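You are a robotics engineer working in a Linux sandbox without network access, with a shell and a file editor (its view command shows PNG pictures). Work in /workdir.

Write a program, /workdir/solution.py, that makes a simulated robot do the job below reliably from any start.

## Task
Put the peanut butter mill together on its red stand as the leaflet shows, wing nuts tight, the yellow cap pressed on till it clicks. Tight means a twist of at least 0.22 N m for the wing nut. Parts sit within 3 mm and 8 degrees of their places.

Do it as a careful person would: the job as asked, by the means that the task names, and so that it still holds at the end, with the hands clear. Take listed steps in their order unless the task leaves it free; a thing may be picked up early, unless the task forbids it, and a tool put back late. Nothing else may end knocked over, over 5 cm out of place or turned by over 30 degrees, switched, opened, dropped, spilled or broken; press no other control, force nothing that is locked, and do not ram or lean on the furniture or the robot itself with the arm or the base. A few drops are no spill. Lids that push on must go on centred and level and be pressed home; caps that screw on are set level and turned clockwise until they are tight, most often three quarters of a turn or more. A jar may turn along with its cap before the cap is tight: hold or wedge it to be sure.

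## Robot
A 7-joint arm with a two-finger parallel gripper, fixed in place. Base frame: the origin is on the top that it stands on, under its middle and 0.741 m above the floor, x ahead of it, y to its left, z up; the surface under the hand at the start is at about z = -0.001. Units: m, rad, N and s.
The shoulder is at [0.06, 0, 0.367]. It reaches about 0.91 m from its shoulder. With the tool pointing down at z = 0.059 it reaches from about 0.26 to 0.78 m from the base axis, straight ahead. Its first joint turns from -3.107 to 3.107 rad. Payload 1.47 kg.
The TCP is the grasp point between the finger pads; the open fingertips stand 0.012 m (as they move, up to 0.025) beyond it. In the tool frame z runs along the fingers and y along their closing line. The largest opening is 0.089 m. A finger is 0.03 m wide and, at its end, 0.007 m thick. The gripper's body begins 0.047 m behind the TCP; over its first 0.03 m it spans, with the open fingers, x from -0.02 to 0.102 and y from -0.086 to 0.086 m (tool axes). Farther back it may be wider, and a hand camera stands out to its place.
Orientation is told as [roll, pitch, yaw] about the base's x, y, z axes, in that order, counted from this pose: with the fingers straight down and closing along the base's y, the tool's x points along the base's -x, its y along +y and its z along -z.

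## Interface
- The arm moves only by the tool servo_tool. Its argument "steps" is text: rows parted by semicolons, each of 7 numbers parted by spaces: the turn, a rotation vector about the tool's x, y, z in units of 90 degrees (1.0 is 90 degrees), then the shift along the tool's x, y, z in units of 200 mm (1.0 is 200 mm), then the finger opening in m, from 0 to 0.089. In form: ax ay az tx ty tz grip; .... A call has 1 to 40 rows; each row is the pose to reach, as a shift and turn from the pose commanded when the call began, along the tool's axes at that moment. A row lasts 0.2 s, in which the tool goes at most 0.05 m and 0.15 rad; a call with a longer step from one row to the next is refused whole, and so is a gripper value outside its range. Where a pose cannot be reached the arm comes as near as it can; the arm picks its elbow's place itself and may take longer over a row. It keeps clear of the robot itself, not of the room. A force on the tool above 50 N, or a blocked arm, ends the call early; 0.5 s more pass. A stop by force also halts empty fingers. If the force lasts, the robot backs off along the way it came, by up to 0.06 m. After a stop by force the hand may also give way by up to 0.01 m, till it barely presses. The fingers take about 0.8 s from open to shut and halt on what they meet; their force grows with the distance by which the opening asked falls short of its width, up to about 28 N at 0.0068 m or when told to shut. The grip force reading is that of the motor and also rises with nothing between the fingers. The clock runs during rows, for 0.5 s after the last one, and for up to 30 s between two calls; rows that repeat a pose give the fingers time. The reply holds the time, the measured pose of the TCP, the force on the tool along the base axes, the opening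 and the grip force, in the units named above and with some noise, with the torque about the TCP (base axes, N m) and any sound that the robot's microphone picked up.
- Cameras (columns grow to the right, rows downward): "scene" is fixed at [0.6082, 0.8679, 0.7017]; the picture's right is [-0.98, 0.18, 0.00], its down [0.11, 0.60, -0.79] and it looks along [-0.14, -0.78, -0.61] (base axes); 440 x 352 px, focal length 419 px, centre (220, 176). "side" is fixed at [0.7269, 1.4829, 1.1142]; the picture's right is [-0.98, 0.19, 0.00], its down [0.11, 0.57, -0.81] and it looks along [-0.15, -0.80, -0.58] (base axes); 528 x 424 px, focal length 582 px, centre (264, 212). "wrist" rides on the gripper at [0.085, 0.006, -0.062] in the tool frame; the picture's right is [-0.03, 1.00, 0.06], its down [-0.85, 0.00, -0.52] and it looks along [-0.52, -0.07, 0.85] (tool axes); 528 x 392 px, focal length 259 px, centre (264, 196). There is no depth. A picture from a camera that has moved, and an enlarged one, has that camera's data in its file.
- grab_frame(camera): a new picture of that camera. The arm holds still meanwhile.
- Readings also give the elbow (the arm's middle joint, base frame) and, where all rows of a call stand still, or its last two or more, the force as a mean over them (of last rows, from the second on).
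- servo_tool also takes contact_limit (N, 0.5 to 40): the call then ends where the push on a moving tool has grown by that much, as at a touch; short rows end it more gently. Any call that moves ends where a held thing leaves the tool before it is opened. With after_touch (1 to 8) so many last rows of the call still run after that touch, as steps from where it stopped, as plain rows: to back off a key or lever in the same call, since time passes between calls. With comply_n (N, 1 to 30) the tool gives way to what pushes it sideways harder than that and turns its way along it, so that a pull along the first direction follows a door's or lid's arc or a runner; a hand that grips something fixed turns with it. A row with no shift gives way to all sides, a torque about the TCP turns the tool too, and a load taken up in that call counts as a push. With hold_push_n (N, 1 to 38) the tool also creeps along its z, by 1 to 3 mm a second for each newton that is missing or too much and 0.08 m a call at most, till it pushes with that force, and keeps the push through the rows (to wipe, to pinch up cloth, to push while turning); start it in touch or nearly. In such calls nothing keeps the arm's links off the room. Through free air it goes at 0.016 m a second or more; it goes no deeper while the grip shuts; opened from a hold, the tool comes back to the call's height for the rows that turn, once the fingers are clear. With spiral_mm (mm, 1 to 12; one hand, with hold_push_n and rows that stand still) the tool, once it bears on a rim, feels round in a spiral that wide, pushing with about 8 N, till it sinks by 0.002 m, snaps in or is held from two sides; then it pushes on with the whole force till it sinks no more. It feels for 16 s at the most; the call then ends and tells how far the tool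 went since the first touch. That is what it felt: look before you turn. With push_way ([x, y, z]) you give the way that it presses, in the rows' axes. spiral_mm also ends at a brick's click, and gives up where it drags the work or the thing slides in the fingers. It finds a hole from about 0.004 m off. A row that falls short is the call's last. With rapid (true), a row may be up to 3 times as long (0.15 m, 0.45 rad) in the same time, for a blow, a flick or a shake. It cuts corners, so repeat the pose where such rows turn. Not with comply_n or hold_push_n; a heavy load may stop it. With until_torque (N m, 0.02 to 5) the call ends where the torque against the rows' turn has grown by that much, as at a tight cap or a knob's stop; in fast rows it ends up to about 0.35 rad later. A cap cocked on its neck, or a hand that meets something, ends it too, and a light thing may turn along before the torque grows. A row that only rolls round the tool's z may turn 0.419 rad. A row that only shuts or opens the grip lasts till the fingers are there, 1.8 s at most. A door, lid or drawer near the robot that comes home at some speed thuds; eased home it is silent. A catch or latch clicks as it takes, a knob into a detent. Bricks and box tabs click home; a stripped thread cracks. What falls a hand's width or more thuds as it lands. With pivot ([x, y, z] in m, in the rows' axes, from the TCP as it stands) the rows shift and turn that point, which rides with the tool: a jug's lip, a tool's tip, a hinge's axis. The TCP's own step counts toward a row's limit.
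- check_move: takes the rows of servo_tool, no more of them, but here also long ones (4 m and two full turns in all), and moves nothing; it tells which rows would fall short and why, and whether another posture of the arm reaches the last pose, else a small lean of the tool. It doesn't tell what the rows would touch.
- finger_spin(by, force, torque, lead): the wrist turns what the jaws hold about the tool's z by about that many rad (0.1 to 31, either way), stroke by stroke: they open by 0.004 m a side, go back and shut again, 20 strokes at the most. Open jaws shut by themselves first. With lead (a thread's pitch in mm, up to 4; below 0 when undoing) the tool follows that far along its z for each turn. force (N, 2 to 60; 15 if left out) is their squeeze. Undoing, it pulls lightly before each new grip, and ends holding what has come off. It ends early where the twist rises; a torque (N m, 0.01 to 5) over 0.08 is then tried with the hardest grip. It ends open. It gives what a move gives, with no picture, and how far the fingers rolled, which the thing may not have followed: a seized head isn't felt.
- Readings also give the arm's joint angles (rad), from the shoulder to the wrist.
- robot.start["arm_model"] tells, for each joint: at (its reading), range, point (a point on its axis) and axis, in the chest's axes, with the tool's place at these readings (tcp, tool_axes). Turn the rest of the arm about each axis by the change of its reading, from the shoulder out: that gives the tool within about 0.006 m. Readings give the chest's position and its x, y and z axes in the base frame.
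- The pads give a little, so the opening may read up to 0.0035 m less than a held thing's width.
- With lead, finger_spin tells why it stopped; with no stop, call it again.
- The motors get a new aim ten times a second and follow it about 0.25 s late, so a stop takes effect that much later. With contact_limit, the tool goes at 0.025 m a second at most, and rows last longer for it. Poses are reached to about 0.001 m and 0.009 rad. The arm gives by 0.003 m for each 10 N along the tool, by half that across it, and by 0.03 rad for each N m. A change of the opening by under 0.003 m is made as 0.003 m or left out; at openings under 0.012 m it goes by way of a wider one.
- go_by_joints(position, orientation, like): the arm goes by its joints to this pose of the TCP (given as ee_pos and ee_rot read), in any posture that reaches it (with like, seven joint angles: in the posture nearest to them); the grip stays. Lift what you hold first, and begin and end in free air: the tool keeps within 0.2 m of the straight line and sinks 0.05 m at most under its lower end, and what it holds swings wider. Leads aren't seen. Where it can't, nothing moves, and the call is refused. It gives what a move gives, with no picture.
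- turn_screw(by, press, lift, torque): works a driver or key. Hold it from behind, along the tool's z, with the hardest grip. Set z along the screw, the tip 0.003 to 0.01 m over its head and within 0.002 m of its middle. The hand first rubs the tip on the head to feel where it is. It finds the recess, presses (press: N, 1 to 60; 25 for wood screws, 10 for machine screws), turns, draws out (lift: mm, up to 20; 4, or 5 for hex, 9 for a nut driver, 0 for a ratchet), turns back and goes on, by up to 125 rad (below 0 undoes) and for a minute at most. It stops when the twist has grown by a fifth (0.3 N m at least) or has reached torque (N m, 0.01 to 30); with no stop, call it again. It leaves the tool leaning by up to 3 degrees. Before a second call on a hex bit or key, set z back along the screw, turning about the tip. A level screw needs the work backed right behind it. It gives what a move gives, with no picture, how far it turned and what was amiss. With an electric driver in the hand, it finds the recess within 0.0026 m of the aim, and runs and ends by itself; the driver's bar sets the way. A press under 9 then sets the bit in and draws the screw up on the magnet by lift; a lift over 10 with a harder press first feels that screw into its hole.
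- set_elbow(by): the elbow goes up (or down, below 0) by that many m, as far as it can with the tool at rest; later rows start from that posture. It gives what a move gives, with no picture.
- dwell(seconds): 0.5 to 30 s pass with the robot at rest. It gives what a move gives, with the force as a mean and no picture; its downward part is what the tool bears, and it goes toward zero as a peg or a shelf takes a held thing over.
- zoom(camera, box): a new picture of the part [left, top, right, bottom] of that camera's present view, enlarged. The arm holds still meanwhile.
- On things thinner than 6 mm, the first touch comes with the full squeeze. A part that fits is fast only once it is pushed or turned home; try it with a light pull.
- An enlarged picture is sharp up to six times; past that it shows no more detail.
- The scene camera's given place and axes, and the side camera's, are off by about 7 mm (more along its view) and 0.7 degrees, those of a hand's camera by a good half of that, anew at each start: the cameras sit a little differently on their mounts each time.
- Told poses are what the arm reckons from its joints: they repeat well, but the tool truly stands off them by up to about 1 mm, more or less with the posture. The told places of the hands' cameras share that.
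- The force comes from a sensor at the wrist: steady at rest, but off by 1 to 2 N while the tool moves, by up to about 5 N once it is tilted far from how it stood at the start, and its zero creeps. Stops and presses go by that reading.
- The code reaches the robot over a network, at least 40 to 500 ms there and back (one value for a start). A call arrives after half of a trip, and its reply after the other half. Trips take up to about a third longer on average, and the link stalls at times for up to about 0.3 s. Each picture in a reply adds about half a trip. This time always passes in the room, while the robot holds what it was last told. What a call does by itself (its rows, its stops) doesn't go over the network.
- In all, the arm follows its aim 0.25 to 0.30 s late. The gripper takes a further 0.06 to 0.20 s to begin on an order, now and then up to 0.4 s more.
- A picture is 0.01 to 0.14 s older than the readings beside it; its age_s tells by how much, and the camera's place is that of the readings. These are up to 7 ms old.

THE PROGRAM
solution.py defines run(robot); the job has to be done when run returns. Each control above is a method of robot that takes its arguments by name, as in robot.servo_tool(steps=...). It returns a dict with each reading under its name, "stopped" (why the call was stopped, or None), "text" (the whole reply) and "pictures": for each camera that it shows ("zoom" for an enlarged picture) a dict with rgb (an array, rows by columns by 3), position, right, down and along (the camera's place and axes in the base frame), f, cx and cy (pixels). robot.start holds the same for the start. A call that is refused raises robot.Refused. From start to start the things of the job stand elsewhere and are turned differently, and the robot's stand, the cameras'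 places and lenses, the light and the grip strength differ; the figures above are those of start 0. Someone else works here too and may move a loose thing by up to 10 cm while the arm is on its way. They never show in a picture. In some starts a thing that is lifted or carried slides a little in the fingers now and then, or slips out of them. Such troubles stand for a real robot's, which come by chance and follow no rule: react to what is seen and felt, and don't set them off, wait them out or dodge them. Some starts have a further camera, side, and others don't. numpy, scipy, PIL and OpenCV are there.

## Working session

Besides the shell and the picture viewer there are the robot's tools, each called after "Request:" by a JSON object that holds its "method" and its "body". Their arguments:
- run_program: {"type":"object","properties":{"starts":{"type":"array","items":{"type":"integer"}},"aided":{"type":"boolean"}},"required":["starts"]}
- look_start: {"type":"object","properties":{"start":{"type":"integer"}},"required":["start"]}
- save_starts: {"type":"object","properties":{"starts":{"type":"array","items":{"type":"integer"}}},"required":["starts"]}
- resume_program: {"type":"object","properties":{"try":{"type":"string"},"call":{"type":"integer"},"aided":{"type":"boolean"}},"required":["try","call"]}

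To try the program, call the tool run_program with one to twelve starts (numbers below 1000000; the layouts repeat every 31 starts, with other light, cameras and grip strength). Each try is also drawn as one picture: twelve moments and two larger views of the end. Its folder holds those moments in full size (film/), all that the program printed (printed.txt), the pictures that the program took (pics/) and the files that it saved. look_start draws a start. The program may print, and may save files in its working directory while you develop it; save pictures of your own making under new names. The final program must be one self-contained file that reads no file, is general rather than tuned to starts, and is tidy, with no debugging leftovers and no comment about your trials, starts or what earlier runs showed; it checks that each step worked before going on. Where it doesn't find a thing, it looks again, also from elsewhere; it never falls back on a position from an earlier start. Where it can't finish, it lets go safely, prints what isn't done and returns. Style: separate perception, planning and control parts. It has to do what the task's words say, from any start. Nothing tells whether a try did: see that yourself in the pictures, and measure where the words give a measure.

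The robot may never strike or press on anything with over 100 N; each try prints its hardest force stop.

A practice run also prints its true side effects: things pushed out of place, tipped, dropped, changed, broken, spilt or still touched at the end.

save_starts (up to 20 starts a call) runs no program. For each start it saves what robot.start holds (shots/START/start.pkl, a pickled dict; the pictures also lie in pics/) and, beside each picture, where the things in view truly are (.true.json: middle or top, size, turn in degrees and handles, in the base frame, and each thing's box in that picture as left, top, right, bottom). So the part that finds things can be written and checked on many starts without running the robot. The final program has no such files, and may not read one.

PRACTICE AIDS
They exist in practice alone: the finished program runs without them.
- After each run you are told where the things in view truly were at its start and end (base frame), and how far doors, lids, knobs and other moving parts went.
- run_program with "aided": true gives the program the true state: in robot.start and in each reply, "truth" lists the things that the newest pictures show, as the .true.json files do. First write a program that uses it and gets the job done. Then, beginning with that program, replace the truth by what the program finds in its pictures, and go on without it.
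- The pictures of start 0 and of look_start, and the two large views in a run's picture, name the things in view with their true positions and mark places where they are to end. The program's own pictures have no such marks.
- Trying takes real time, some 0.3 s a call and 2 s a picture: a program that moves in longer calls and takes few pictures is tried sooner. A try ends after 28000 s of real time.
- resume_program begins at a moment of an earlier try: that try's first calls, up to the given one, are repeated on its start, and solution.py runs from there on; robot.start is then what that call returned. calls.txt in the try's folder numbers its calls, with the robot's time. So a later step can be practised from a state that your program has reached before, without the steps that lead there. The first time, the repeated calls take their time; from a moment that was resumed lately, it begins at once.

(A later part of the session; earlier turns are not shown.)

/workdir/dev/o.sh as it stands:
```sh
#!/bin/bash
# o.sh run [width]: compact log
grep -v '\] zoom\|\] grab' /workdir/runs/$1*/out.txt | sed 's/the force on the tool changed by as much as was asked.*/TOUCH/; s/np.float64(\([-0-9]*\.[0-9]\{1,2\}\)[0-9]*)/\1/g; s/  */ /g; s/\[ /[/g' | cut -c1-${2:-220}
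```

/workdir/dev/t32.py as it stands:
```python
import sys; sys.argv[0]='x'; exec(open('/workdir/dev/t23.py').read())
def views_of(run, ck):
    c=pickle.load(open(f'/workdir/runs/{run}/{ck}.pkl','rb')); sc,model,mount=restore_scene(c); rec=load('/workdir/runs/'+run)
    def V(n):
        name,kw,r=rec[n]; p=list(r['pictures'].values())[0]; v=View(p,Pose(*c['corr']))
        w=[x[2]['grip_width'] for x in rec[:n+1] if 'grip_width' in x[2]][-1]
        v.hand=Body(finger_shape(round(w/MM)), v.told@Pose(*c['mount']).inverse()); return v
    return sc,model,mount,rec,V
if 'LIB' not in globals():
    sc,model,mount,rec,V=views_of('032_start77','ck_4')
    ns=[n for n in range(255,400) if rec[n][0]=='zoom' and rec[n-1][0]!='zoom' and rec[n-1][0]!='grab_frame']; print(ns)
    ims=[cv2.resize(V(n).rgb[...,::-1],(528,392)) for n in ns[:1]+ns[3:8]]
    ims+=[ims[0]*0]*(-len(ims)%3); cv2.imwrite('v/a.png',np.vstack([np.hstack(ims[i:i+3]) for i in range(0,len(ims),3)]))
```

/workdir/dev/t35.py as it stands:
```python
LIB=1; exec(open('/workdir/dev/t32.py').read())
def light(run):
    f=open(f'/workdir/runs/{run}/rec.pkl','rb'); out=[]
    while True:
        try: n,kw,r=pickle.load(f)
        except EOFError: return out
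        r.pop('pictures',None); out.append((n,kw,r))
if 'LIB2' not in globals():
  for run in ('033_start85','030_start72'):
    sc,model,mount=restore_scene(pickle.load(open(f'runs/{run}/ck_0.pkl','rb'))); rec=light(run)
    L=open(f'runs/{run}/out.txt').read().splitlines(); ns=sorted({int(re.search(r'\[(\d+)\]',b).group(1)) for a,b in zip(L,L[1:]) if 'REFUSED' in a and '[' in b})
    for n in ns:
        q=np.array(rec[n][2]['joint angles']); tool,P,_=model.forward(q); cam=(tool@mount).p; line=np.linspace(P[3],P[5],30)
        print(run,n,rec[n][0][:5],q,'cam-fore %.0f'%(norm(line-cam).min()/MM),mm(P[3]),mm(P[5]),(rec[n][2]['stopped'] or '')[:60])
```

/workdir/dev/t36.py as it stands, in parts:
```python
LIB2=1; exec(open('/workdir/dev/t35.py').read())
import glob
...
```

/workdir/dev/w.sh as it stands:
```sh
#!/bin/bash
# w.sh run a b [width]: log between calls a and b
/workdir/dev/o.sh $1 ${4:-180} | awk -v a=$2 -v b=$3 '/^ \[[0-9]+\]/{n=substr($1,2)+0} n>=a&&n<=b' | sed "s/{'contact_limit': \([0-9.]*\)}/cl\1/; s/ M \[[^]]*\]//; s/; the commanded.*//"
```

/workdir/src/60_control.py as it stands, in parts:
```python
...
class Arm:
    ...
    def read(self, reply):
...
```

Request:
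{"method": "run_program", "body": {"starts": [86,87,88,89,90,91], "aided": true}}

```text
start 86: the program ran to its end; ended at 1225 s after 670 calls; force stops 0; side effects: none; picture: runs/034_start86/film.png
truly, at the start (base frame, m): brass bush middle [0.308, 0.175, 0.009], turned -38.0 degrees; white thrust ring middle [0.672, 0.182, -0.001], turned 77.0 degrees; mill spindle middle [0.558, 0.204, 0.075], turned 76.0 degrees; toothed grinding plate middle [0.665, 0.401, 0.005], turned 167.0 degrees; feed worm middle [0.424, 0.282, 0.026], turned 140.0 degrees; red upper plate middle [0.337, -0.05, 0.007], turned -154.0 degrees; black spacer middle [0.733, 0.196, 0.003], turned 19.0 degrees; blue spring middle [0.461, 0.344, 0.002], turned 5.0 degrees; black spacer middle [0.261, 0.113, 0.003], turned -28.0 degrees; steel hopper middle [0.826, 0.253, 0.023], turned -74.0 degrees; mill crank middle [0.362, -0.222, 0.023], turned -105.0 degrees; wing nut middle [0.342, 0.238, 0.003], turned 35.0 degrees; wing nut middle [0.535, 0.011, 0.003], turned -36.0 degrees; yellow end cap middle [0.276, -0.202, 0.002], turned 48.0 degrees; spindle block middle [0.558, 0.204, 0.014], turned -83.0 degrees
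truly, at the end (base frame, m): brass bush middle [0.444, 0.093, 0.051], turned -73.0 degrees; white thrust ring middle [0.444, 0.093, 0.069], turned 80.0 degrees; mill spindle middle [0.444, 0.093, 0.114], turned 49.0 degrees; toothed grinding plate middle [0.445, 0.094, 0.087], turned -130.0 degrees; feed worm middle [0.444, 0.093, 0.128], turned 111.0 degrees; red upper plate middle [0.444, 0.093, 0.099], turned -134.0 degrees; black spacer middle [0.397, 0.045, 0.079], turned -115.0 degrees; blue spring middle [0.397, 0.044, 0.103], turned -37.0 degrees; black spacer middle [0.492, 0.143, 0.079], turned -28.0 degrees; steel hopper middle [0.444, 0.094, 0.129], turned -18.0 degrees; mill crank middle [0.412, 0.055, 0.185], turned -131.0 degrees; wing nut middle [0.491, 0.142, 0.121], turned -96.0 degrees; wing nut middle [0.398, 0.044, 0.121], turned 165.0 degrees; yellow end cap middle [0.444, 0.093, 0.188], turned 111.0 degrees; spindle block middle [0.557, 0.204, 0.014], turned -83.0 degrees
[64] Setback: the brass bush is not between the fingers.
[66] Setback: the brass bush is not where it was.
[390] Setback: the wing nut slipped out of the fingers.
[598] Setback: the hopper does not go down to its seat.
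[670] The mill is put together.
[670] calls 670 real 1293 cpu 90 sim 1225.4

start 87: the program ran to its end; ended at 1059 s after 550 calls; force stops 0; side effects: none; picture: runs/034_start87/film.png
truly, at the start (base frame, m): brass bush middle [0.12, -0.219, 0.011], turned 4.0 degrees; white thrust ring middle [0.186, -0.478, 0.0], turned -164.0 degrees; mill spindle middle [0.233, -0.292, 0.075], turned -99.0 degrees; toothed grinding plate middle [0.339, -0.487, 0.006], turned 62.0 degrees; feed worm middle [0.343, -0.275, 0.027], turned 28.0 degrees; red upper plate middle [0.651, -0.058, 0.008], turned -83.0 degrees; black spacer middle [0.308, -0.156, 0.005], turned -157.0 degrees; blue spring middle [0.546, -0.341, 0.004], turned 171.0 degrees; black spacer middle [0.309, -0.376, 0.005], turned -112.0 degrees; blue spring middle [0.667, -0.315, 0.004], turned -99.0 degrees; steel hopper middle [0.345, -0.089, 0.024], turned -69.0 degrees; mill crank middle [0.512, -0.057, 0.024], turned 79.0 degrees; wing nut middle [0.794, -0.111, 0.004], turned 139.0 degrees; wing nut middle [0.386, -0.375, 0.004], turned 138.0 degrees; yellow end cap middle [0.717, -0.228, 0.004], turned -24.0 degrees; leaflet middle [0.449, 0.151, 0.138], turned 6.0 degrees
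truly, at the end (base frame, m): brass bush middle [0.493, -0.198, 0.052], turned 23.0 degrees; white thrust ring middle [0.493, -0.198, 0.07], turned -162.0 degrees; mill spindle middle [0.494, -0.198, 0.114], turned -59.0 degrees; toothed grinding plate middle [0.494, -0.198, 0.088], turned 60.0 degrees; feed worm middle [0.494, -0.198, 0.128], turned 60.0 degrees; red upper plate middle [0.493, -0.198, 0.099], turned -177.0 degrees; black spacer middle [0.426, -0.202, 0.079], turned 117.0 degrees; blue spring middle [0.559, -0.194, 0.103], turned 174.0 degrees; black spacer middle [0.559, -0.194, 0.079], turned -67.0 degrees; blue spring middle [0.426, -0.202, 0.103], turned -95.0 degrees; steel hopper middle [0.493, -0.198, 0.128], turned -126.0 degrees; mill crank middle [0.544, -0.198, 0.183], turned 0.0 degrees; wing nut middle [0.426, -0.201, 0.121], turned -98.0 degrees; wing nut middle [0.56, -0.194, 0.121], turned -171.0 degrees; yellow end cap middle [0.495, -0.198, 0.187], turned 53.0 degrees
[65] Setback: the brass bush is not between the fingers.
[67] Setback: the brass bush is not where it was.
[343] Setback: a move was refused (row 1 steps farther than a row can; nothing moved).
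[369] Setback: a move was refused (row 1 steps farther than a row can; nothing moved).
[542] The mill is put together.
[542] calls 542 real 1126 cpu 87 sim 1059.0

start 88: the program ran to its end; ended at 1131 s after 577 calls; force stops 0; side effects: none; picture: runs/034_start88/film.png
truly, at the start (base frame, m): brass bush middle [0.676, 0.154, 0.015], turned 115.0 degrees; white thrust ring middle [0.625, 0.152, 0.004], turned -98.0 degrees; mill spindle middle [0.69, 0.385, 0.083], turned -113.0 degrees; toothed grinding plate middle [0.614, 0.523, 0.01], turned 128.0 degrees; feed worm middle [0.397, 0.418, 0.032], turned -78.0 degrees; red upper plate middle [0.377, -0.035, 0.012], turned 63.0 degrees; black spacer middle [0.451, 0.274, 0.009], turned 20.0 degrees; blue spring middle [0.643, 0.318, 0.008], turned 134.0 degrees; black spacer middle [0.305, 0.169, 0.009], turned 18.0 degrees; blue spring middle [0.286, 0.128, 0.008], turned -40.0 degrees; steel hopper middle [0.548, 0.058, 0.029], turned 95.0 degrees; mill crank middle [0.391, 0.217, 0.029], turned 59.0 degrees; wing nut middle [0.273, 0.346, 0.008], turned -52.0 degrees; wing nut middle [0.493, 0.35, 0.008], turned 112.0 degrees; yellow end cap middle [0.377, 0.297, 0.008], turned 131.0 degrees
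truly, at the end (base frame, m): brass bush middle [0.484, 0.186, 0.058], turned 130.0 degrees; white thrust ring middle [0.483, 0.186, 0.077], turned -37.0 degrees; mill spindle middle [0.484, 0.186, 0.124], turned -134.0 degrees; toothed grinding plate middle [0.484, 0.186, 0.096], turned 166.0 degrees; feed worm middle [0.484, 0.186, 0.138], turned -130.0 degrees; red upper plate middle [0.484, 0.186, 0.108], turned 46.0 degrees; black spacer middle [0.435, 0.136, 0.087], turned 172.0 degrees; blue spring middle [0.434, 0.136, 0.113], turned 129.0 degrees; black spacer middle [0.533, 0.236, 0.087], turned 8.0 degrees; steel hopper middle [0.484, 0.187, 0.139], turned 66.0 degrees; mill crank middle [0.448, 0.148, 0.197], turned -134.0 degrees; wing nut middle [0.533, 0.236, 0.131], turned -170.0 degrees; wing nut middle [0.434, 0.135, 0.131], turned -3.0 degrees; yellow end cap middle [0.483, 0.185, 0.2], turned 147.0 degrees; leaflet middle [0.765, 0.024, 0.124], turned -131.0 degrees
[64] Setback: the brass bush is not between the fingers.
[66] Setback: the brass bush is not where it was.
[501] Setback: the crank slipped out of the fingers.
[576] The mill is put together.
[576] calls 576 real 1114 cpu 80 sim 1130.9

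start 89: the program ran to its end; ended at 911 s after 516 calls; force stops 0; side effects: none; picture: runs/034_start89/film.png
truly, at the start (base frame, m): brass bush middle [0.332, 0.142, 0.014], turned -140.0 degrees; white thrust ring middle [0.447, 0.322, 0.003], turned 41.0 degrees; mill spindle middle [0.652, 0.265, 0.078], turned 129.0 degrees; toothed grinding plate middle [0.86, 0.175, 0.009], turned -3.0 degrees; feed worm middle [0.565, 0.183, 0.03], turned 132.0 degrees; red upper plate middle [0.225, -0.043, 0.011], turned -135.0 degrees; black spacer middle [0.59, 0.384, 0.008], turned -32.0 degrees; blue spring middle [0.52, 0.234, 0.007], turned -96.0 degrees; black spacer middle [0.436, 0.283, 0.008], turned -85.0 degrees; blue spring middle [0.246, 0.222, 0.007], turned 35.0 degrees; steel hopper middle [0.596, -0.071, 0.027], turned -66.0 degrees; mill crank middle [0.396, -0.174, 0.027], turned 6.0 degrees; wing nut middle [0.295, 0.075, 0.007], turned 105.0 degrees; wing nut middle [0.678, -0.015, 0.007], turned 166.0 degrees; yellow end cap middle [0.304, 0.197, 0.007], turned 178.0 degrees
truly, at the end (base frame, m): brass bush middle [0.475, 0.045, 0.055], turned -158.0 degrees; white thrust ring middle [0.476, 0.045, 0.073], turned -24.0 degrees; mill spindle middle [0.475, 0.045, 0.117], turned 101.0 degrees; toothed grinding plate middle [0.475, 0.044, 0.091], turned -79.0 degrees; feed worm middle [0.475, 0.044, 0.131], turned 100.0 degrees; red upper plate middle [0.475, 0.046, 0.102], turned 40.0 degrees; black spacer middle [0.527, 0.088, 0.082], turned -42.0 degrees; black spacer middle [0.423, 0.002, 0.082], turned 121.0 degrees; steel hopper middle [0.476, 0.046, 0.131], turned -40.0 degrees; mill crank middle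 [0.438, 0.012, 0.186], turned -139.0 degrees; wing nut middle [0.526, 0.088, 0.124], turned -51.0 degrees; wing nut middle [0.424, 0.002, 0.124], turned 138.0 degrees; yellow end cap middle [0.475, 0.044, 0.19], turned 143.0 degrees
[140] Setback: the feed worm is not between the fingers.
[142] Setback: the feed worm is not where it was.
[516] The mill is put together.
[516] calls 516 real 975 cpu 80 sim 911.3

start 90: the program ran to its end; ended at 950 s after 561 calls; force stops 0; side effects: none; picture: runs/034_start90/film.png
truly, at the start (base frame, m): brass bush middle [0.387, 0.446, 0.014], turned -26.0 degrees; white thrust ring middle [0.413, -0.003, 0.003], turned -126.0 degrees; mill spindle middle [0.544, 0.408, 0.079], turned -67.0 degrees; toothed grinding plate middle [0.727, 0.385, 0.009], turned 138.0 degrees; feed worm middle [0.541, 0.142, 0.03], turned -90.0 degrees; red upper plate middle [0.34, -0.03, 0.011], turned -48.0 degrees; black spacer middle [0.488, 0.2, 0.007], turned -138.0 degrees; blue spring middle [0.253, 0.119, 0.007], turned 143.0 degrees; black spacer middle [0.179, 0.064, 0.007], turned 166.0 degrees; blue spring middle [0.313, 0.195, 0.007], turned -160.0 degrees; steel hopper middle [0.635, 0.258, 0.027], turned 161.0 degrees; mill crank middle [0.211, -0.177, 0.027], turned -23.0 degrees; wing nut middle [0.603, 0.105, 0.007], turned 32.0 degrees; wing nut middle [0.512, 0.052, 0.007], turned -8.0 degrees; yellow end cap middle [0.619, 0.415, 0.007], turned 61.0 degrees; spindle block middle [0.544, 0.408, 0.018], turned -129.0 degrees
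truly, at the end (base frame, m): brass bush middle [0.407, 0.128, 0.055], turned -70.0 degrees; white thrust ring middle [0.406, 0.128, 0.073], turned -77.0 degrees; mill spindle middle [0.407, 0.128, 0.118], turned -70.0 degrees; toothed grinding plate middle [0.407, 0.128, 0.091], turned -130.0 degrees; feed worm middle [0.407, 0.128, 0.132], turned -73.0 degrees; red upper plate middle [0.406, 0.128, 0.103], turned -131.0 degrees; black spacer middle [0.363, 0.077, 0.083], turned 60.0 degrees; black spacer middle [0.451, 0.178, 0.083], turned -101.0 degrees; steel hopper middle [0.407, 0.128, 0.132], turned -165.0 degrees; mill crank middle [0.375, 0.09, 0.188], turned -130.0 degrees; wing nut middle [0.363, 0.077, 0.125], turned -169.0 degrees; wing nut middle [0.451, 0.179, 0.125], turned -40.0 degrees; yellow end cap middle [0.407, 0.128, 0.191], turned 49.0 degrees
[122] Setback: the toothed plate is not between the fingers.
[124] Setback: the toothed plate is not where it was.
[561] The mill is put together.
[561] calls 561 real 1001 cpu 85 sim 949.7

start 91: the program ran to its end; ended at 997 s after 556 calls; force stops 0; side effects: none; picture: runs/034_start91/film.png
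truly, at the start (base frame, m): brass bush middle [0.647, 0.398, 0.014], turned -157.0 degrees; white thrust ring middle [0.538, 0.376, 0.002], turned 66.0 degrees; mill spindle middle [0.662, 0.269, 0.082], turned 175.0 degrees; toothed grinding plate middle [0.38, 0.217, 0.009], turned -29.0 degrees; feed worm middle [0.527, 0.044, 0.031], turned -119.0 degrees; red upper plate middle [0.393, -0.06, 0.011], turned -25.0 degrees; black spacer middle [0.421, -0.219, 0.007], turned 168.0 degrees; blue spring middle [0.209, -0.032, 0.006], turned -33.0 degrees; black spacer middle [0.331, -0.224, 0.007], turned 58.0 degrees; blue spring middle [0.277, 0.061, 0.006], turned -91.0 degrees; steel hopper middle [0.741, 0.155, 0.027], turned -117.0 degrees; mill crank middle [0.481, -0.035, 0.028], turned -39.0 degrees; wing nut middle [0.498, 0.306, 0.007], turned -148.0 degrees; wing nut middle [0.307, 0.285, 0.007], turned -122.0 degrees; yellow end cap middle [0.273, -0.023, 0.006], turned -93.0 degrees; leaflet middle [0.707, -0.14, 0.137], turned -135.0 degrees
truly, at the end (base frame, m): brass bush middle [0.467, 0.11, 0.057], turned 12.0 degrees; white thrust ring middle [0.467, 0.11, 0.076], turned 66.0 degrees; mill spindle middle [0.466, 0.11, 0.123], turned 164.0 degrees; toothed grinding plate middle [0.466, 0.11, 0.095], turned -76.0 degrees; feed worm middle [0.466, 0.11, 0.137], turned -75.0 degrees; red upper plate middle [0.466, 0.111, 0.107], turned -134.0 degrees; black spacer middle [0.516, 0.161, 0.086], turned -117.0 degrees; black spacer middle [0.417, 0.06, 0.086], turned -16.0 degrees; steel hopper middle [0.467, 0.11, 0.138], turned -57.0 degrees; mill crank middle [0.429, 0.073, 0.196], turned -136.0 degrees; wing nut middle [0.417, 0.06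, 0.13], turned 16.0 degrees; wing nut middle [0.516, 0.161, 0.13], turned -176.0 degrees; yellow end cap middle [0.466, 0.109, 0.2], turned 148.0 degrees; spindle block middle [0.662, 0.268, 0.019], turned -166.0 degrees
[65] Setback: the brass bush is not between the fingers.
[67] Setback: the brass bush is not where it was.
[553] The mill is put together.
[553] calls 553 real 1018 cpu 83 sim 997.0
```

```bash
cd /workdir && dev/w.sh 034_start87 328 375 200 | cut -c1-200
```

```text
 [328] go_by t586 [428.4 -202.7 224.6] F [0. 0.5 -0.4] w 13.9 0.1 
seated True [-2. -0.8 0. ] [0. 0. 0.2] [0.87 0.96] d[-2.3 1.7 -0.7] yaw -117.0 tilt 0
 [330] servo t590 cl6 [426.2 -204. 154.5] F [-0.2 0.3 0.1] w 13.9 0.1 
 [331] servo t592 [425.9 -203.9 154.5] F [-1.2 1.2 0.3] w 3.7 25.5 
 [332] servo t593 {'until_torque': 0.1} [425.7 -203.8 154.5] F [-2.3 -0.3 0.4] w 3.7 25.4 
 [333] servo t594 [426.2 -203.8 154.8] F [0.1 0.7 -0.2] w 13.9 0.2 
 [334] servo t598 cl6 [426.5 -203.5 154.9] F [-0.1 0.2 -0.1] w 13.9 0.0 
 [335] servo t600 [426.2 -203.4 154.8] F [-1.6 1.2 0. ] w 3.7 25.6 
 [336] servo t604 {'until_torque': 0.1} [428. -200.1 154.2] F [1.9 7.8 -0.1] w 3.7 25.6 
 [337] servo t606 [428. -200.1 154.1] F [0. 0.6 -0.1] w 13.9 0.2 
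 [338] servo t610 cl6 [426.1 -203.8 153.7] F [0.1 0.6 -0.1] w 13.9 0.2 
 [339] servo t611 [425.8 -203.7 153.7] F [-0.7 0.8 0.1] w 3.7 26.1 
 [340] servo t615 {'until_torque': 0.1} [427.8 -199.8 153.3] F [3.5 6.5 0. ] w 3.7 25.8 
 [341] servo t617 [427.8 -199.7 153.2] F [0.1 0.4 -0.1] w 13.9 0.0 
 [342] servo t621 cl6 [424.7 -207.5 154. ] F [0.1 0.6 -0.1] w 13.9 0.1 
 [343] servo t623 [424.3 -207.3 153.9] F [-1.3 1.1 0.2] w 4.1 25.8 
 REFUSED servo_tool row 1 steps farther than a row can; nothing moved
PRINT Setback: a move was refused (row 1 steps farther than a row can; nothing moved).
 [344] servo t625 cl20 [424.9 -207.4 180. ] F [0.3 0.5 -0.1] w 0.0 22.2 stopped in row 4: the held thing left the tool
===== 10 wing nut call 344
 [345] servo t626 [424.8 -207.3 180. ] F [0.1 0.5 -0.2] w 13.9 0.0 
 [346] go_by t631 [426.3 -203.8 223.3] F [0. 0.7 0. ] w 13.9 0.2 
seated True [0.2 -0. 0. ] [0. 0. -2.6] [0.88 0.96] d[-0.2 2.6 -1.5] yaw -122.0 tilt 0
 [348] servo t637 cl6 [426.1 -204. 153.1] F [0.3 0.5 0. ] w 13.9 0.1 
 [349] servo t639 [425.8 -203.1 153.2] F [-1.6 1.7 -0.1] w 3.7 25.6 
 [350] servo t643 {'until_torque': 0.1} [427.6 -200.3 152.7] F [2.3 8. 0. ] w 3.7 25.8 
 [351] servo t645 [427.6 -200.2 152.6] F [0.3 0.5 -0.2] w 13.9 0.1 
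 [352] servo t649 cl6 [426.8 -203.8 152.4] F [0.2 0.7 -0.1] w 13.9 0.1 
 [353] servo t650 [426.1 -203.5 152.3] F [-2.1 2.1 0.5] w 3.7 26.0 
 [354] servo t655 {'until_torque': 0.1} [427.8 -200.2 151.7] F [2.4 7.5 -0.2] w 3.7 25.6 
 [355] servo t657 [427.9 -200.2 151.6] F [0.2 0.4 0. ] w 13.9 0.0 
 [356] servo t661 cl6 [426.5 -203.3 152.1] F [0.1 0.8 -0.1] w 13.9 0.0 
 [357] servo t663 [426. -203. 152.] F [-1.7 1.7 0. ] w 3.7 25.6 
 [358] servo t668 {'until_torque': 0.1} [427.6 -200.3 151.5] F [1.8 8. -0.1] w 3.7 25.1 
 [359] servo t670 [427.6 -200.2 151.4] F [0.2 0.4 0. ] w 13.9 0.0 
 [360] servo t674 cl6 [426.3 -203.3 151.8] F [-0.1 0.7 0.1] w 13.9 0.0 
 [361] servo t675 [426.1 -203.2 151.9] F [-1. 1.6 0.5] w 3.7 25.8 
 [362] servo t680 {'until_torque': 0.1} [427.6 -200.4 151.3] F [-0.7 7.3 0.8] w 3.7 25.7 
 [363] servo t682 [427.6 -200.3 151.2] F [-0.1 0.7 -0.2] w 13.9 0.1 
 [364] servo t686 cl6 [426.2 -203.8 150.7] F [0. 0.4 0.1] w 13.9 0.0 
 [365] servo t687 [425.8 -203.5 150.7] F [-2. 2.2 0. ] w 3.7 25.6 
 [366] servo t692 {'until_torque': 0.1} [427.9 -200. 150.2] F [1.2 7.7 -0.1] w 3.7 25.7 
 [367] servo t694 [427.8 -199.9 150.1] F [-0.1 0.8 -0.2] w 13.9 0.0 
 [368] servo t698 cl6 [424.8 -207.4 151.1] F [0.4 0.8 0.1] w 13.9 0.0 
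 [369] servo t699 [424.4 -207.2 151. ] F [-2.1 1.6 0.4] w 4.1 25.4 
 REFUSED servo_tool row 1 steps farther than a row can; nothing moved
PRINT Setback: a move was refused (row 1 steps farther than a row can; nothing moved).
 [370] servo t701 cl20 [425.2 -207.7 176.5] F [0. 0.6 -0.1] w 0.0 22.6 stopped in row 4: the held thing left the tool
===== 10 wing nut call 370
 [371] servo t702 [425.2 -207.8 176.5] F [0.1 0.7 -0.1] w 13.9 0.1 
 [372] go_by t707 [426.4 -203.4 220.6] F [0.3 0.9 0. ] w 13.9 0.1 
seated True [0.2 0.1 0. ] [0. 0. -0.9] [0.89 0.96] d[-0.4 2.6 -0.7] yaw 60.0 tilt 0
 [374] servo t713 cl6 [426.5 -203.2 150.2] F [0. 0.6 -0.2] w 13.9 0.0 
 [375] servo t715 [426. -202.9 150.1] F [-1.6 1.8 0. ] w 3.7 25.7 
```

```bash
cd /workdir && dev/w.sh 034_start86 535 640 200 | grep -v '^ \[.*servo.*t[0-9]* \[' | cut -c1-170
```

```text
===== 12 hopper call 545
 [546] dwell t1020 {'seconds': 0.5} [397.4 44.5 239.1] F [-0.6 -1.1 -0.7] w 14.0 0.1 
 [548] go_by t1026 [839.2 211.6 140.5] F [-1.2 -1.4 -0.5] w 20.7 0.1 
refit True [-2. -0.3 0. ] [0. 0. 0.] [0.96 0.79] d[0.2 -0.9 0. ] yaw -74.0 tilt 0
take [l0.55 y0 c0.0 > l0.55 y-6 c0.8 =1.7] w5.3
 [551] servo t1029 cl5 [836.5 211.3 70.7] F [-1.2 -1.4 -1.3] w 20.7 0.0 
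 [554] go_by t1036 [445.6 49. 340.8] F [-0.7 -1.7 -1.7] w 3.2 25.3 
inhand True [-5. -0. 10.6] [0. -0. -0.5] [0.52 0.74] d[-3. 2.5 -8.2] yaw -91.0 tilt 4
host [0.1 -0.2 0. ] [0.82 0.37]
 [559] servo t1046 cl5 [440.7 49.6 208.8] F [-0.8 -1.4 -1.1] w 3.2 25.0 stopped in row 21: TOUCH
gap 43.6 [0.5 -0.1] d[-2.3 3.2 -7. ] yaw -91.0 tilt 4
 [562] servo t1050 cl5 [441.1 49.7 208.8] F [-1.2 -1.3 -1.6] w 3.2 25.1 stopped in row 3: TOUCH
gap 43.6 [0.9 -0. ] d[-2.7 3.1 -7. ] yaw -91.0 tilt 4
 [565] servo t1053 cl5 [441.8 49.8 208.7] F [-1.1 -1.4 -0.8] w 3.2 25.1 stopped in row 3: TOUCH
gap 43.5 [1. 0.1] d[-2.7 3. -6.9] yaw -91.0 tilt 5
 [568] servo t1057 cl5 [440. 50. 207.8] F [-1.4 -1.5 -0.6] w 3.2 24.5 stopped in row 3: TOUCH
gap 42.8 [1.6 0.5] d[-3.2 2.7 -6.1] yaw -92.0 tilt 5
 [571] servo t1060 cl5 [441.2 51.2 208.1] F [-0.8 -1.3 -0.9] w 3.2 25.3 stopped in row 3: TOUCH
gap 42.8 [1.2 0.4] d[-4. 2.7 -7.2] yaw -92.0 tilt 6
 [574] servo t1064 cl5 [441. 48.9 208.9] F [-1.3 -1.3 -1.8] w 3.2 24.7 stopped in row 3: TOUCH
gap 43.6 [0.8 0. ] d[-3.7 3. -7. ] yaw -92.0 tilt 5
 [577] servo t1068 cl5 [442.2 51.1 207.6] F [-1. -1.5 -0.6] w 3.2 24.7 stopped in row 3: TOUCH
gap 42.4 [1.3 0.4] d[-4.1 2.7 -5.8] yaw -92.0 tilt 6
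 [580] servo t1072 cl5 [440.4 49.1 207.6] F [-1.4 -1.6 0.1] w 3.2 25.1 stopped in row 3: TOUCH
gap 42.4 [1.5 0.4] d[-4.3 2.7 -5.8] yaw -92.0 tilt 6
 [583] servo t1076 cl5 [442.8 48.9 208.4] F [-0.8 -1.4 -1.3] w 3.2 25.0 stopped in row 3: TOUCH
gap 43.1 [1.9 0.1] d[-4.7 2.9 -6.5] yaw -92.0 tilt 5
 [586] servo t1079 cl5 [440.2 51.1 207.7] F [-0.8 -2. -1.1] w 3.2 24.8 stopped in row 3: TOUCH
gap 42.5 [1.4 0.3] d[-4.1 2.7 -6.8] yaw -92.0 tilt 5
 [589] servo t1083 cl5 [443.2 49. 208. ] F [-0.9 -1.7 -0.8] w 3.2 24.9 stopped in row 3: TOUCH
gap 42.7 [1.3 -0.8] d[-4.1 2.8 -6.1] yaw -92.0 tilt 6
 [592] servo t1087 cl5 [439.5 49.9 207.6] F [-0.9 -1.8 -0.8] w 3.2 24.8 stopped in row 3: TOUCH
gap 42.3 [1.6 0.1] d[-3.4 2.9 -5.7] yaw -92.0 tilt 5
 [595] servo t1091 cl5 [441.4 51.5 207.2] F [-1.2 -2.1 -1. ] w 3.2 25.1 stopped in row 3: TOUCH
gap 42.0 [1.6 -0.3] d[-4.3 2.3 -6.3] yaw -92.0 tilt 6
 [598] servo t1095 cl5 [441.1 48.4 207.6] F [-1. -1.4 -0.1] w 3.2 24.8 stopped in row 3: TOUCH
gap 42.4 [1.2 0.7] d[-4. 2.4 -5.8] yaw -92.0 tilt 6
PRINT Setback: the hopper does not go down to its seat.
 [599] servo t1098 cl20 [440.7 48. 267.9] F [-1.2 -1.6 -1.6] w 3.2 24.7 
 [600] go_by t1100 [501.6 49.3 329.2] F [-1.1 -1.7 -1.5] w 3.2 25.5 
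 [601] go_by t1101 [430.6 286. 146.2] F [-1.2 -1.4 -1.3] w 2.3 24.8 
inhand True [5.7 -0.5 -7.5] [0. 0. -0.3] [0.61 0.69] d[-1.2 2.2 -0.8] yaw -53.0 tilt 5
 [605] servo t1110 cl1.5 [431.8 286.2 69.3] F [-1.1 -1.1 -0.7] w 2.3 24.5 stopped in row 20: TOUCH
refit True [-1.6 2.8 0. ] [0. 0. -0.] [0.94 0.82] d[-0.2 -0.7 0. ] yaw -51.0 tilt 0
===== 12 hopper call 608
 [610] go_by t1118 [429.6 288.9 136.1] F [-0.4 -1.2 -0.6] w 20.7 0.1 
refit True [-0. 0. 0.] [-0. -0. 0.] [0.92 0.95] d[-0.2 -0.7 0. ] yaw -51.0 tilt 0
take [l0.00 y5 c0.0 > l0.00 y65 c0.4 =0.8] w5.3
 [613] servo t1122 cl5 [429.7 288.7 66.1] F [-0.3 -1.8 -0.7] w 20.7 0.1 
 [616] go_by t1128 [488.6 83.5 337.1] F [-0.3 -1.3 -1.5] w 4.4 26.1 
inhand True [-0.1 0.4 0. ] [-0. 0. -2.3] [0.84 0.84] d[0.4 -0.4 -0.4] yaw -19.0 tilt 0
host [-0.1 -0.4 0. ] [0.68 0.07]
 [621] servo t1141 cl5 [488.4 83.2 171.7] F [-0.4 -1.7 1.8] w 4.4 26.1 
 [622] servo t1143 cl5 [488.5 83.1 171.4] F [-0.1 -1.7 0.5] w 4.8 26.6 stopped in row 5: TOUCH
gap 0.1 [0.4 0. ] d[-1.1 -0.1 0.6] yaw -19.0 tilt 1
seated True [-0.5 0.1 0. ] [0. 0. -0.] [0.91 0.96] d[-1.8 0.1 0.6] yaw -18.0 tilt 0
===== 13 crank call 625
 [626] dwell t1148 {'seconds': 0.5} [487.5 82.7 336.4] F [-0.5 -1.5 -0.7] w 12.0 0.1 
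 [628] go_by t1152 [366.4 -209.7 92.6] F [-0.5 -1.4 -0.8] w 29.9 0.0 
refit True [-0.9 -0. 0. ] [0. 0. 0.1] [0.82 1. ] d[-1. 0. -0.4] yaw -105.0 tilt 0
take [l0.00 y109 c0.3 > l0.00 y35 c0.0 =0.9] w14.6
 [631] servo t1156 cl5 [365.9 -210. 22.7] F [-0.6 -1.3 -0.7] w 29.9 0.0 
 [634] go_by t1162 [421.6 68.6 292.8] F [-0.4 -1.6 -1.4] w 13.1 27.4 
inhand True [0. -0.5 0. ] [-0. -0. 0.2] [0.72 0.8 ] d[-0.3 -0.3 -0.2] yaw -134.0 tilt 0
host [0.5 -0.2 0. ] [0.65 0.11]
 [639] servo t1173 cl5 [420.5 68.2 187.1] F [-0.5 -1.6 -0.2] w 13.1 28.0 stopped in row 31: TOUCH
gap 0.0 [0.7 0.4] d[-0.7 -0.3 -0.8] yaw -134.0 tilt 0
```

```bash
cd /workdir && dev/o.sh 034_start87 | grep '^refit\|^seated\|^scale\|^=====\|^host' | cut -c1-110 | head -60; python3 - <<'EOF'
LIB2=1; exec(open('/workdir/dev/t35.py').read())
rec=light('034_start87')
for n in (336,337,340,341): print(n,rec[n][2]['text'][:700].replace('\n',' | ').split('truth')[0],'\n')
EOF
```

```text
scale 0.9268002776267017 stand [494. -199.6 -3.9] 3.4789912560195217
===== 0 brass bush call 55
refit True [1.1 1.7 0. ] [0. 0. 0.] [0.89 1. ] d[-0.8 0.9 0.7] yaw 4.0 tilt 0
===== 0 brass bush call 65
refit False [0. 0. 0.] [0. 0. 0.] [0.06 1. ] d[93.2 8.9 0.7] yaw 4.0 tilt 0
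===== 0 brass bush call 67
refit True [1.1 0.9 0. ] [0. 0. -0.] [0.89 1. ] d[-1.1 1.3 0.7] yaw 4.0 tilt 0
host [0.6 -1.6 0. ] [0.94 0.17]
seated True [0.1 1.2 0. ] [-0. -0. 0.] [0.95 0.91] d[-0.9 1.6 0.6] yaw 23.0 tilt 0
===== 1 white ring call 100
refit True [-0.3 2.3 0. ] [0. 0. -0.] [0.93 1. ] d[-0.3 1.3 0.2] yaw -164.0 tilt 0
host [1.6 -0.6 0. ] [0.84 0.06]
seated True [0.6 1.1 0. ] [0. 0. 0.] [0.93 1. ] d[0.1 2.6 0.7] yaw -161.0 tilt 0
===== 2 spindle call 117
refit True [0.2 0.9 0. ] [0. 0. -2.1] [0.77 0.93] d[-1.1 2.1 -0.1] yaw -99.0 tilt 0
host [0.5 -1.2 0. ] [0.85 0.09]
seated True [0.1 0.8 0. ] [0. 0. 57.6] [0.76 0.93] d[-1. 1.6 0. ] yaw -57.0 tilt 0
===== 3 toothed plate call 134
refit True [0.7 2.5 0. ] [0. 0. -2.8] [0.92 0.86] d[-2.6 0.5 0.1] yaw 62.0 tilt 0
host [0.6 -0.4 0. ] [0.77 0.21]
seated True [0.7 0.5 0. ] [0. 0. 0.4] [0.92 0.82] d[-1. 1.6 0.5] yaw 61.0 tilt 0
===== 4 feed worm call 155
refit True [1. 2. 0.] [0. 0. 0.5] [0.86 1. ] d[-1.7 0.8 0.3] yaw 28.0 tilt 0
host [-0.5 -0.1 0. ] [0.74 0.34]
seated True [0.6 0. 0. ] [0. 0. -0.6] [0.81 0.51] d[-1. 1.6 0.1] yaw 60.0 tilt 0
===== 5 black spacer call 173
refit True [1.4 1. 0. ] [0. 0. 0.] [0.93 1. ] d[-1.5 1.2 0.6] yaw -157.0 tilt 0
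host [-0.2 1.5 0. ] [0.84 0.26]
seated True [-0.1 0.7 0. ] [0. 0. 0.] [0.87 0.79] d[-1.1 1.7 0.5] yaw 117.0 tilt 0
===== 6 black spacer call 191
refit True [0.2 2.2 0. ] [0. 0. -0.] [0.94 1. ] d[-1.5 1.3 0.6] yaw -112.0 tilt 0
host [0. -1.6 0. ] [0.83 0.28]
seated True [-0.6 1.5 0. ] [0. 0. -0.] [0.83 0.76] d[-1.9 2.5 0.5] yaw -66.0 tilt 0
===== 7 upper plate call 209
refit True [-0.1 2.7 0. ] [0. 0. -0.4] [0.85 0.94] d[-0.6 -0.6 0.1] yaw -83.0 tilt 0
host [0.1 -1. 0. ] [0.81 0.5 ]
seated True [1.4 1.9 0. ] [0. -0. 0.6] [0.79 0.88] d[-0.9 1.6 1.4] yaw -176.0 tilt 0
===== 8 blue spring call 234
refit True [0.1 0.2 0. ] [0. 0. -0.] [0.88 1. ] d[-1.2 0.4 0.6] yaw -99.0 tilt 0
host [0.3 -1.8 0. ] [0.78 0.1 ]
seated True [0.4 1.3 0. ] [0. 0. 0.] [0.89 0.82] d[-1.1 1.7 0.6] yaw -94.0 tilt 0
===== 9 blue spring call 252
refit True [0.3 1.5 0. ] [0. 0. -0.] [0.93 1. ] d[-2.1 1. 0.6] yaw 171.0 tilt 0
host [0.4 -1.7 0. ] [0.85 0.17]
seated True [0.7 1.2 0. ] [0. 0. 0.] [0.88 0.81] d[-0.9 1.5 0.6] yaw 175.0 tilt 0
===== 10 wing nut call 270
refit True [-0.3 1.9 0. ] [1.9 2.2 -1. ] [0.86 1. ] d[-1.2 -0.1 0.1] yaw 139.0 tilt 90
refit True [-0.3 0.2 -0. ] [0.6 0.7 -0.1] [0.86 1. ] d[-0.9 -0.3 0.1] yaw 139.0 tilt 90
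refit True [1.5 1.9 0. ] [-15.1 11. 0.2] [0.82 1. ] d[-1.6 -0.3 0. ] yaw 54.0 tilt 90
refit True [-1.3 -1.5 0. ] [-1.6 1.1 0.4] [0.86 1. ] d[-0.3 1.1 0. ] yaw 54.0 tilt 90
refit True [-1. 10.6 -17.3] [16.8 -122.9 123.9] [0.84 1. ] d[-0.1 1.2 0.9] yaw -82.0 tilt 0
refit True [1.4 0.9 0. ] [0. 0. -0.2] [0.84 1. ] d[-1.5 0.2 0.9] yaw -82.0 tilt 0
host [0.2 -1.7 0. ] [0.79 0.09]
seated True [1.2 0.9 0. ] [0. 0. 179.8] [0.86 0.97] d[-1.1 2.7 -0.7] yaw -117.0 tilt 0
seated True [-2. -0.8 0. ] [0. 0. 0.2] [0.87 0.96] d[-2.3 1.7 -0.7] yaw -117.0 tilt 0
===== 10 wing nut call 344
seated True [0.2 -0. 0. ] [0. 0. -2.6] [0.88 0.96] d[-0.2 2.6 -1.5] yaw -122.0 tilt 0
===== 10 wing nut call 370
seated True [0.2 0.1 0. ] [0. 0. -0.9] [0.89 0.96] d[-0.4 2.6 -0.7] yaw 60.0 tilt 0
===== 11 wing nut call 396
336 time_s: 603.9 | ee_pos: [0.428, -0.2001, 0.1542] | ee_rot: [-0.002, -0.005, 1.07] | ft_force: [1.9, 7.8, -0.1] | moment: [0.09, 0.0, 0.02] | grip_width: 0.0037 | grasp_force: 25.6 | joint angles: [-0.51, 0.145, 0.01, 2.436, 0.009, 0.559, 1.564] | elbow: [0.1419, -0.0449, 0.649] | joints allow a turn about the tool's z of: [1.571, -4.712] | chest position: [-0.0, -0.0002, 0.3669] | chest axes: [[1.0, 0.0, 0.0], [0.0, 1.0, 0.0], [0.0, 0.0, 1.0]] 

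337 time_s: 605.7 | ee_pos: [0.428, -0.2001, 0.1541] | ee_rot: [-0.003, -0.007, 1.066] | ft_force: [0.0, 0.6, -0.1] | mean force: [-0.13, 0.7, -0.2] | moment: [-0.08, -0.01, -0.02] | grip_width: 0.0139 | grasp_force: 0.2 | joint angles: [-0.51, 0.145, 0.009, 2.436, 0.01, 0.559, 1.567] | elbow: [0.1419, -0.0449, 0.649] | joints allow a turn about the tool's z of: [1.571, -4.712] | chest position: [-0.0, -0.0002, 0.3669] | chest axes: [[1.0, 0.0, 0.0], [0.0, 1.0, 0.0], [0.0, 0.0, 1.0]] 

340 time_s: 615.4 | ee_pos: [0.4278, -0.1998, 0.1533] | ee_rot: [-0.004, -0.005, 1.07] | ft_force: [3.5, 6.5, 0.0] | moment: [0.14, -0.06, 0.02] | grip_width: 0.0037 | grasp_force: 25.8 | joint angles: [-0.346, 0.148, -0.15, 2.436, 0.054, 0.555, 1.531] | elbow: [0.1459, -0.039, 0.6491] | joints allow a turn about the tool's z of: [1.571, -4.712] | chest position: [-0.0, -0.0002, 0.3669] | chest axes: [[1.0, 0.0, 0.0], [0.0, 1.0, 0.0], [0.0, 0.0, 1.0]] 

341 time_s: 617.1 | ee_pos: [0.4278, -0.1997, 0.1532] | ee_rot: [-0.004, -0.005, 1.068] | ft_force: [0.1, 0.4, -0.1] | mean force: [-0.03, 0.49, -0.14] | moment: [-0.03, 0.01, -0.01] | grip_width: 0.0139 | grasp_force: 0.0 | joint angles: [-0.344, 0.148, -0.152, 2.436, 0.054, 0.555, 1.534] | elbow: [0.1459, -0.039, 0.6491] | joints allow a turn about the tool's z of: [1.571, -4.712] | chest position: [-0.0, -0.0002, 0.3669] | chest axes: [[1.0, 0.0, 0.0], [0.0, 1.0, 0.0], [0.0, 0.0, 1.0]] 
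```

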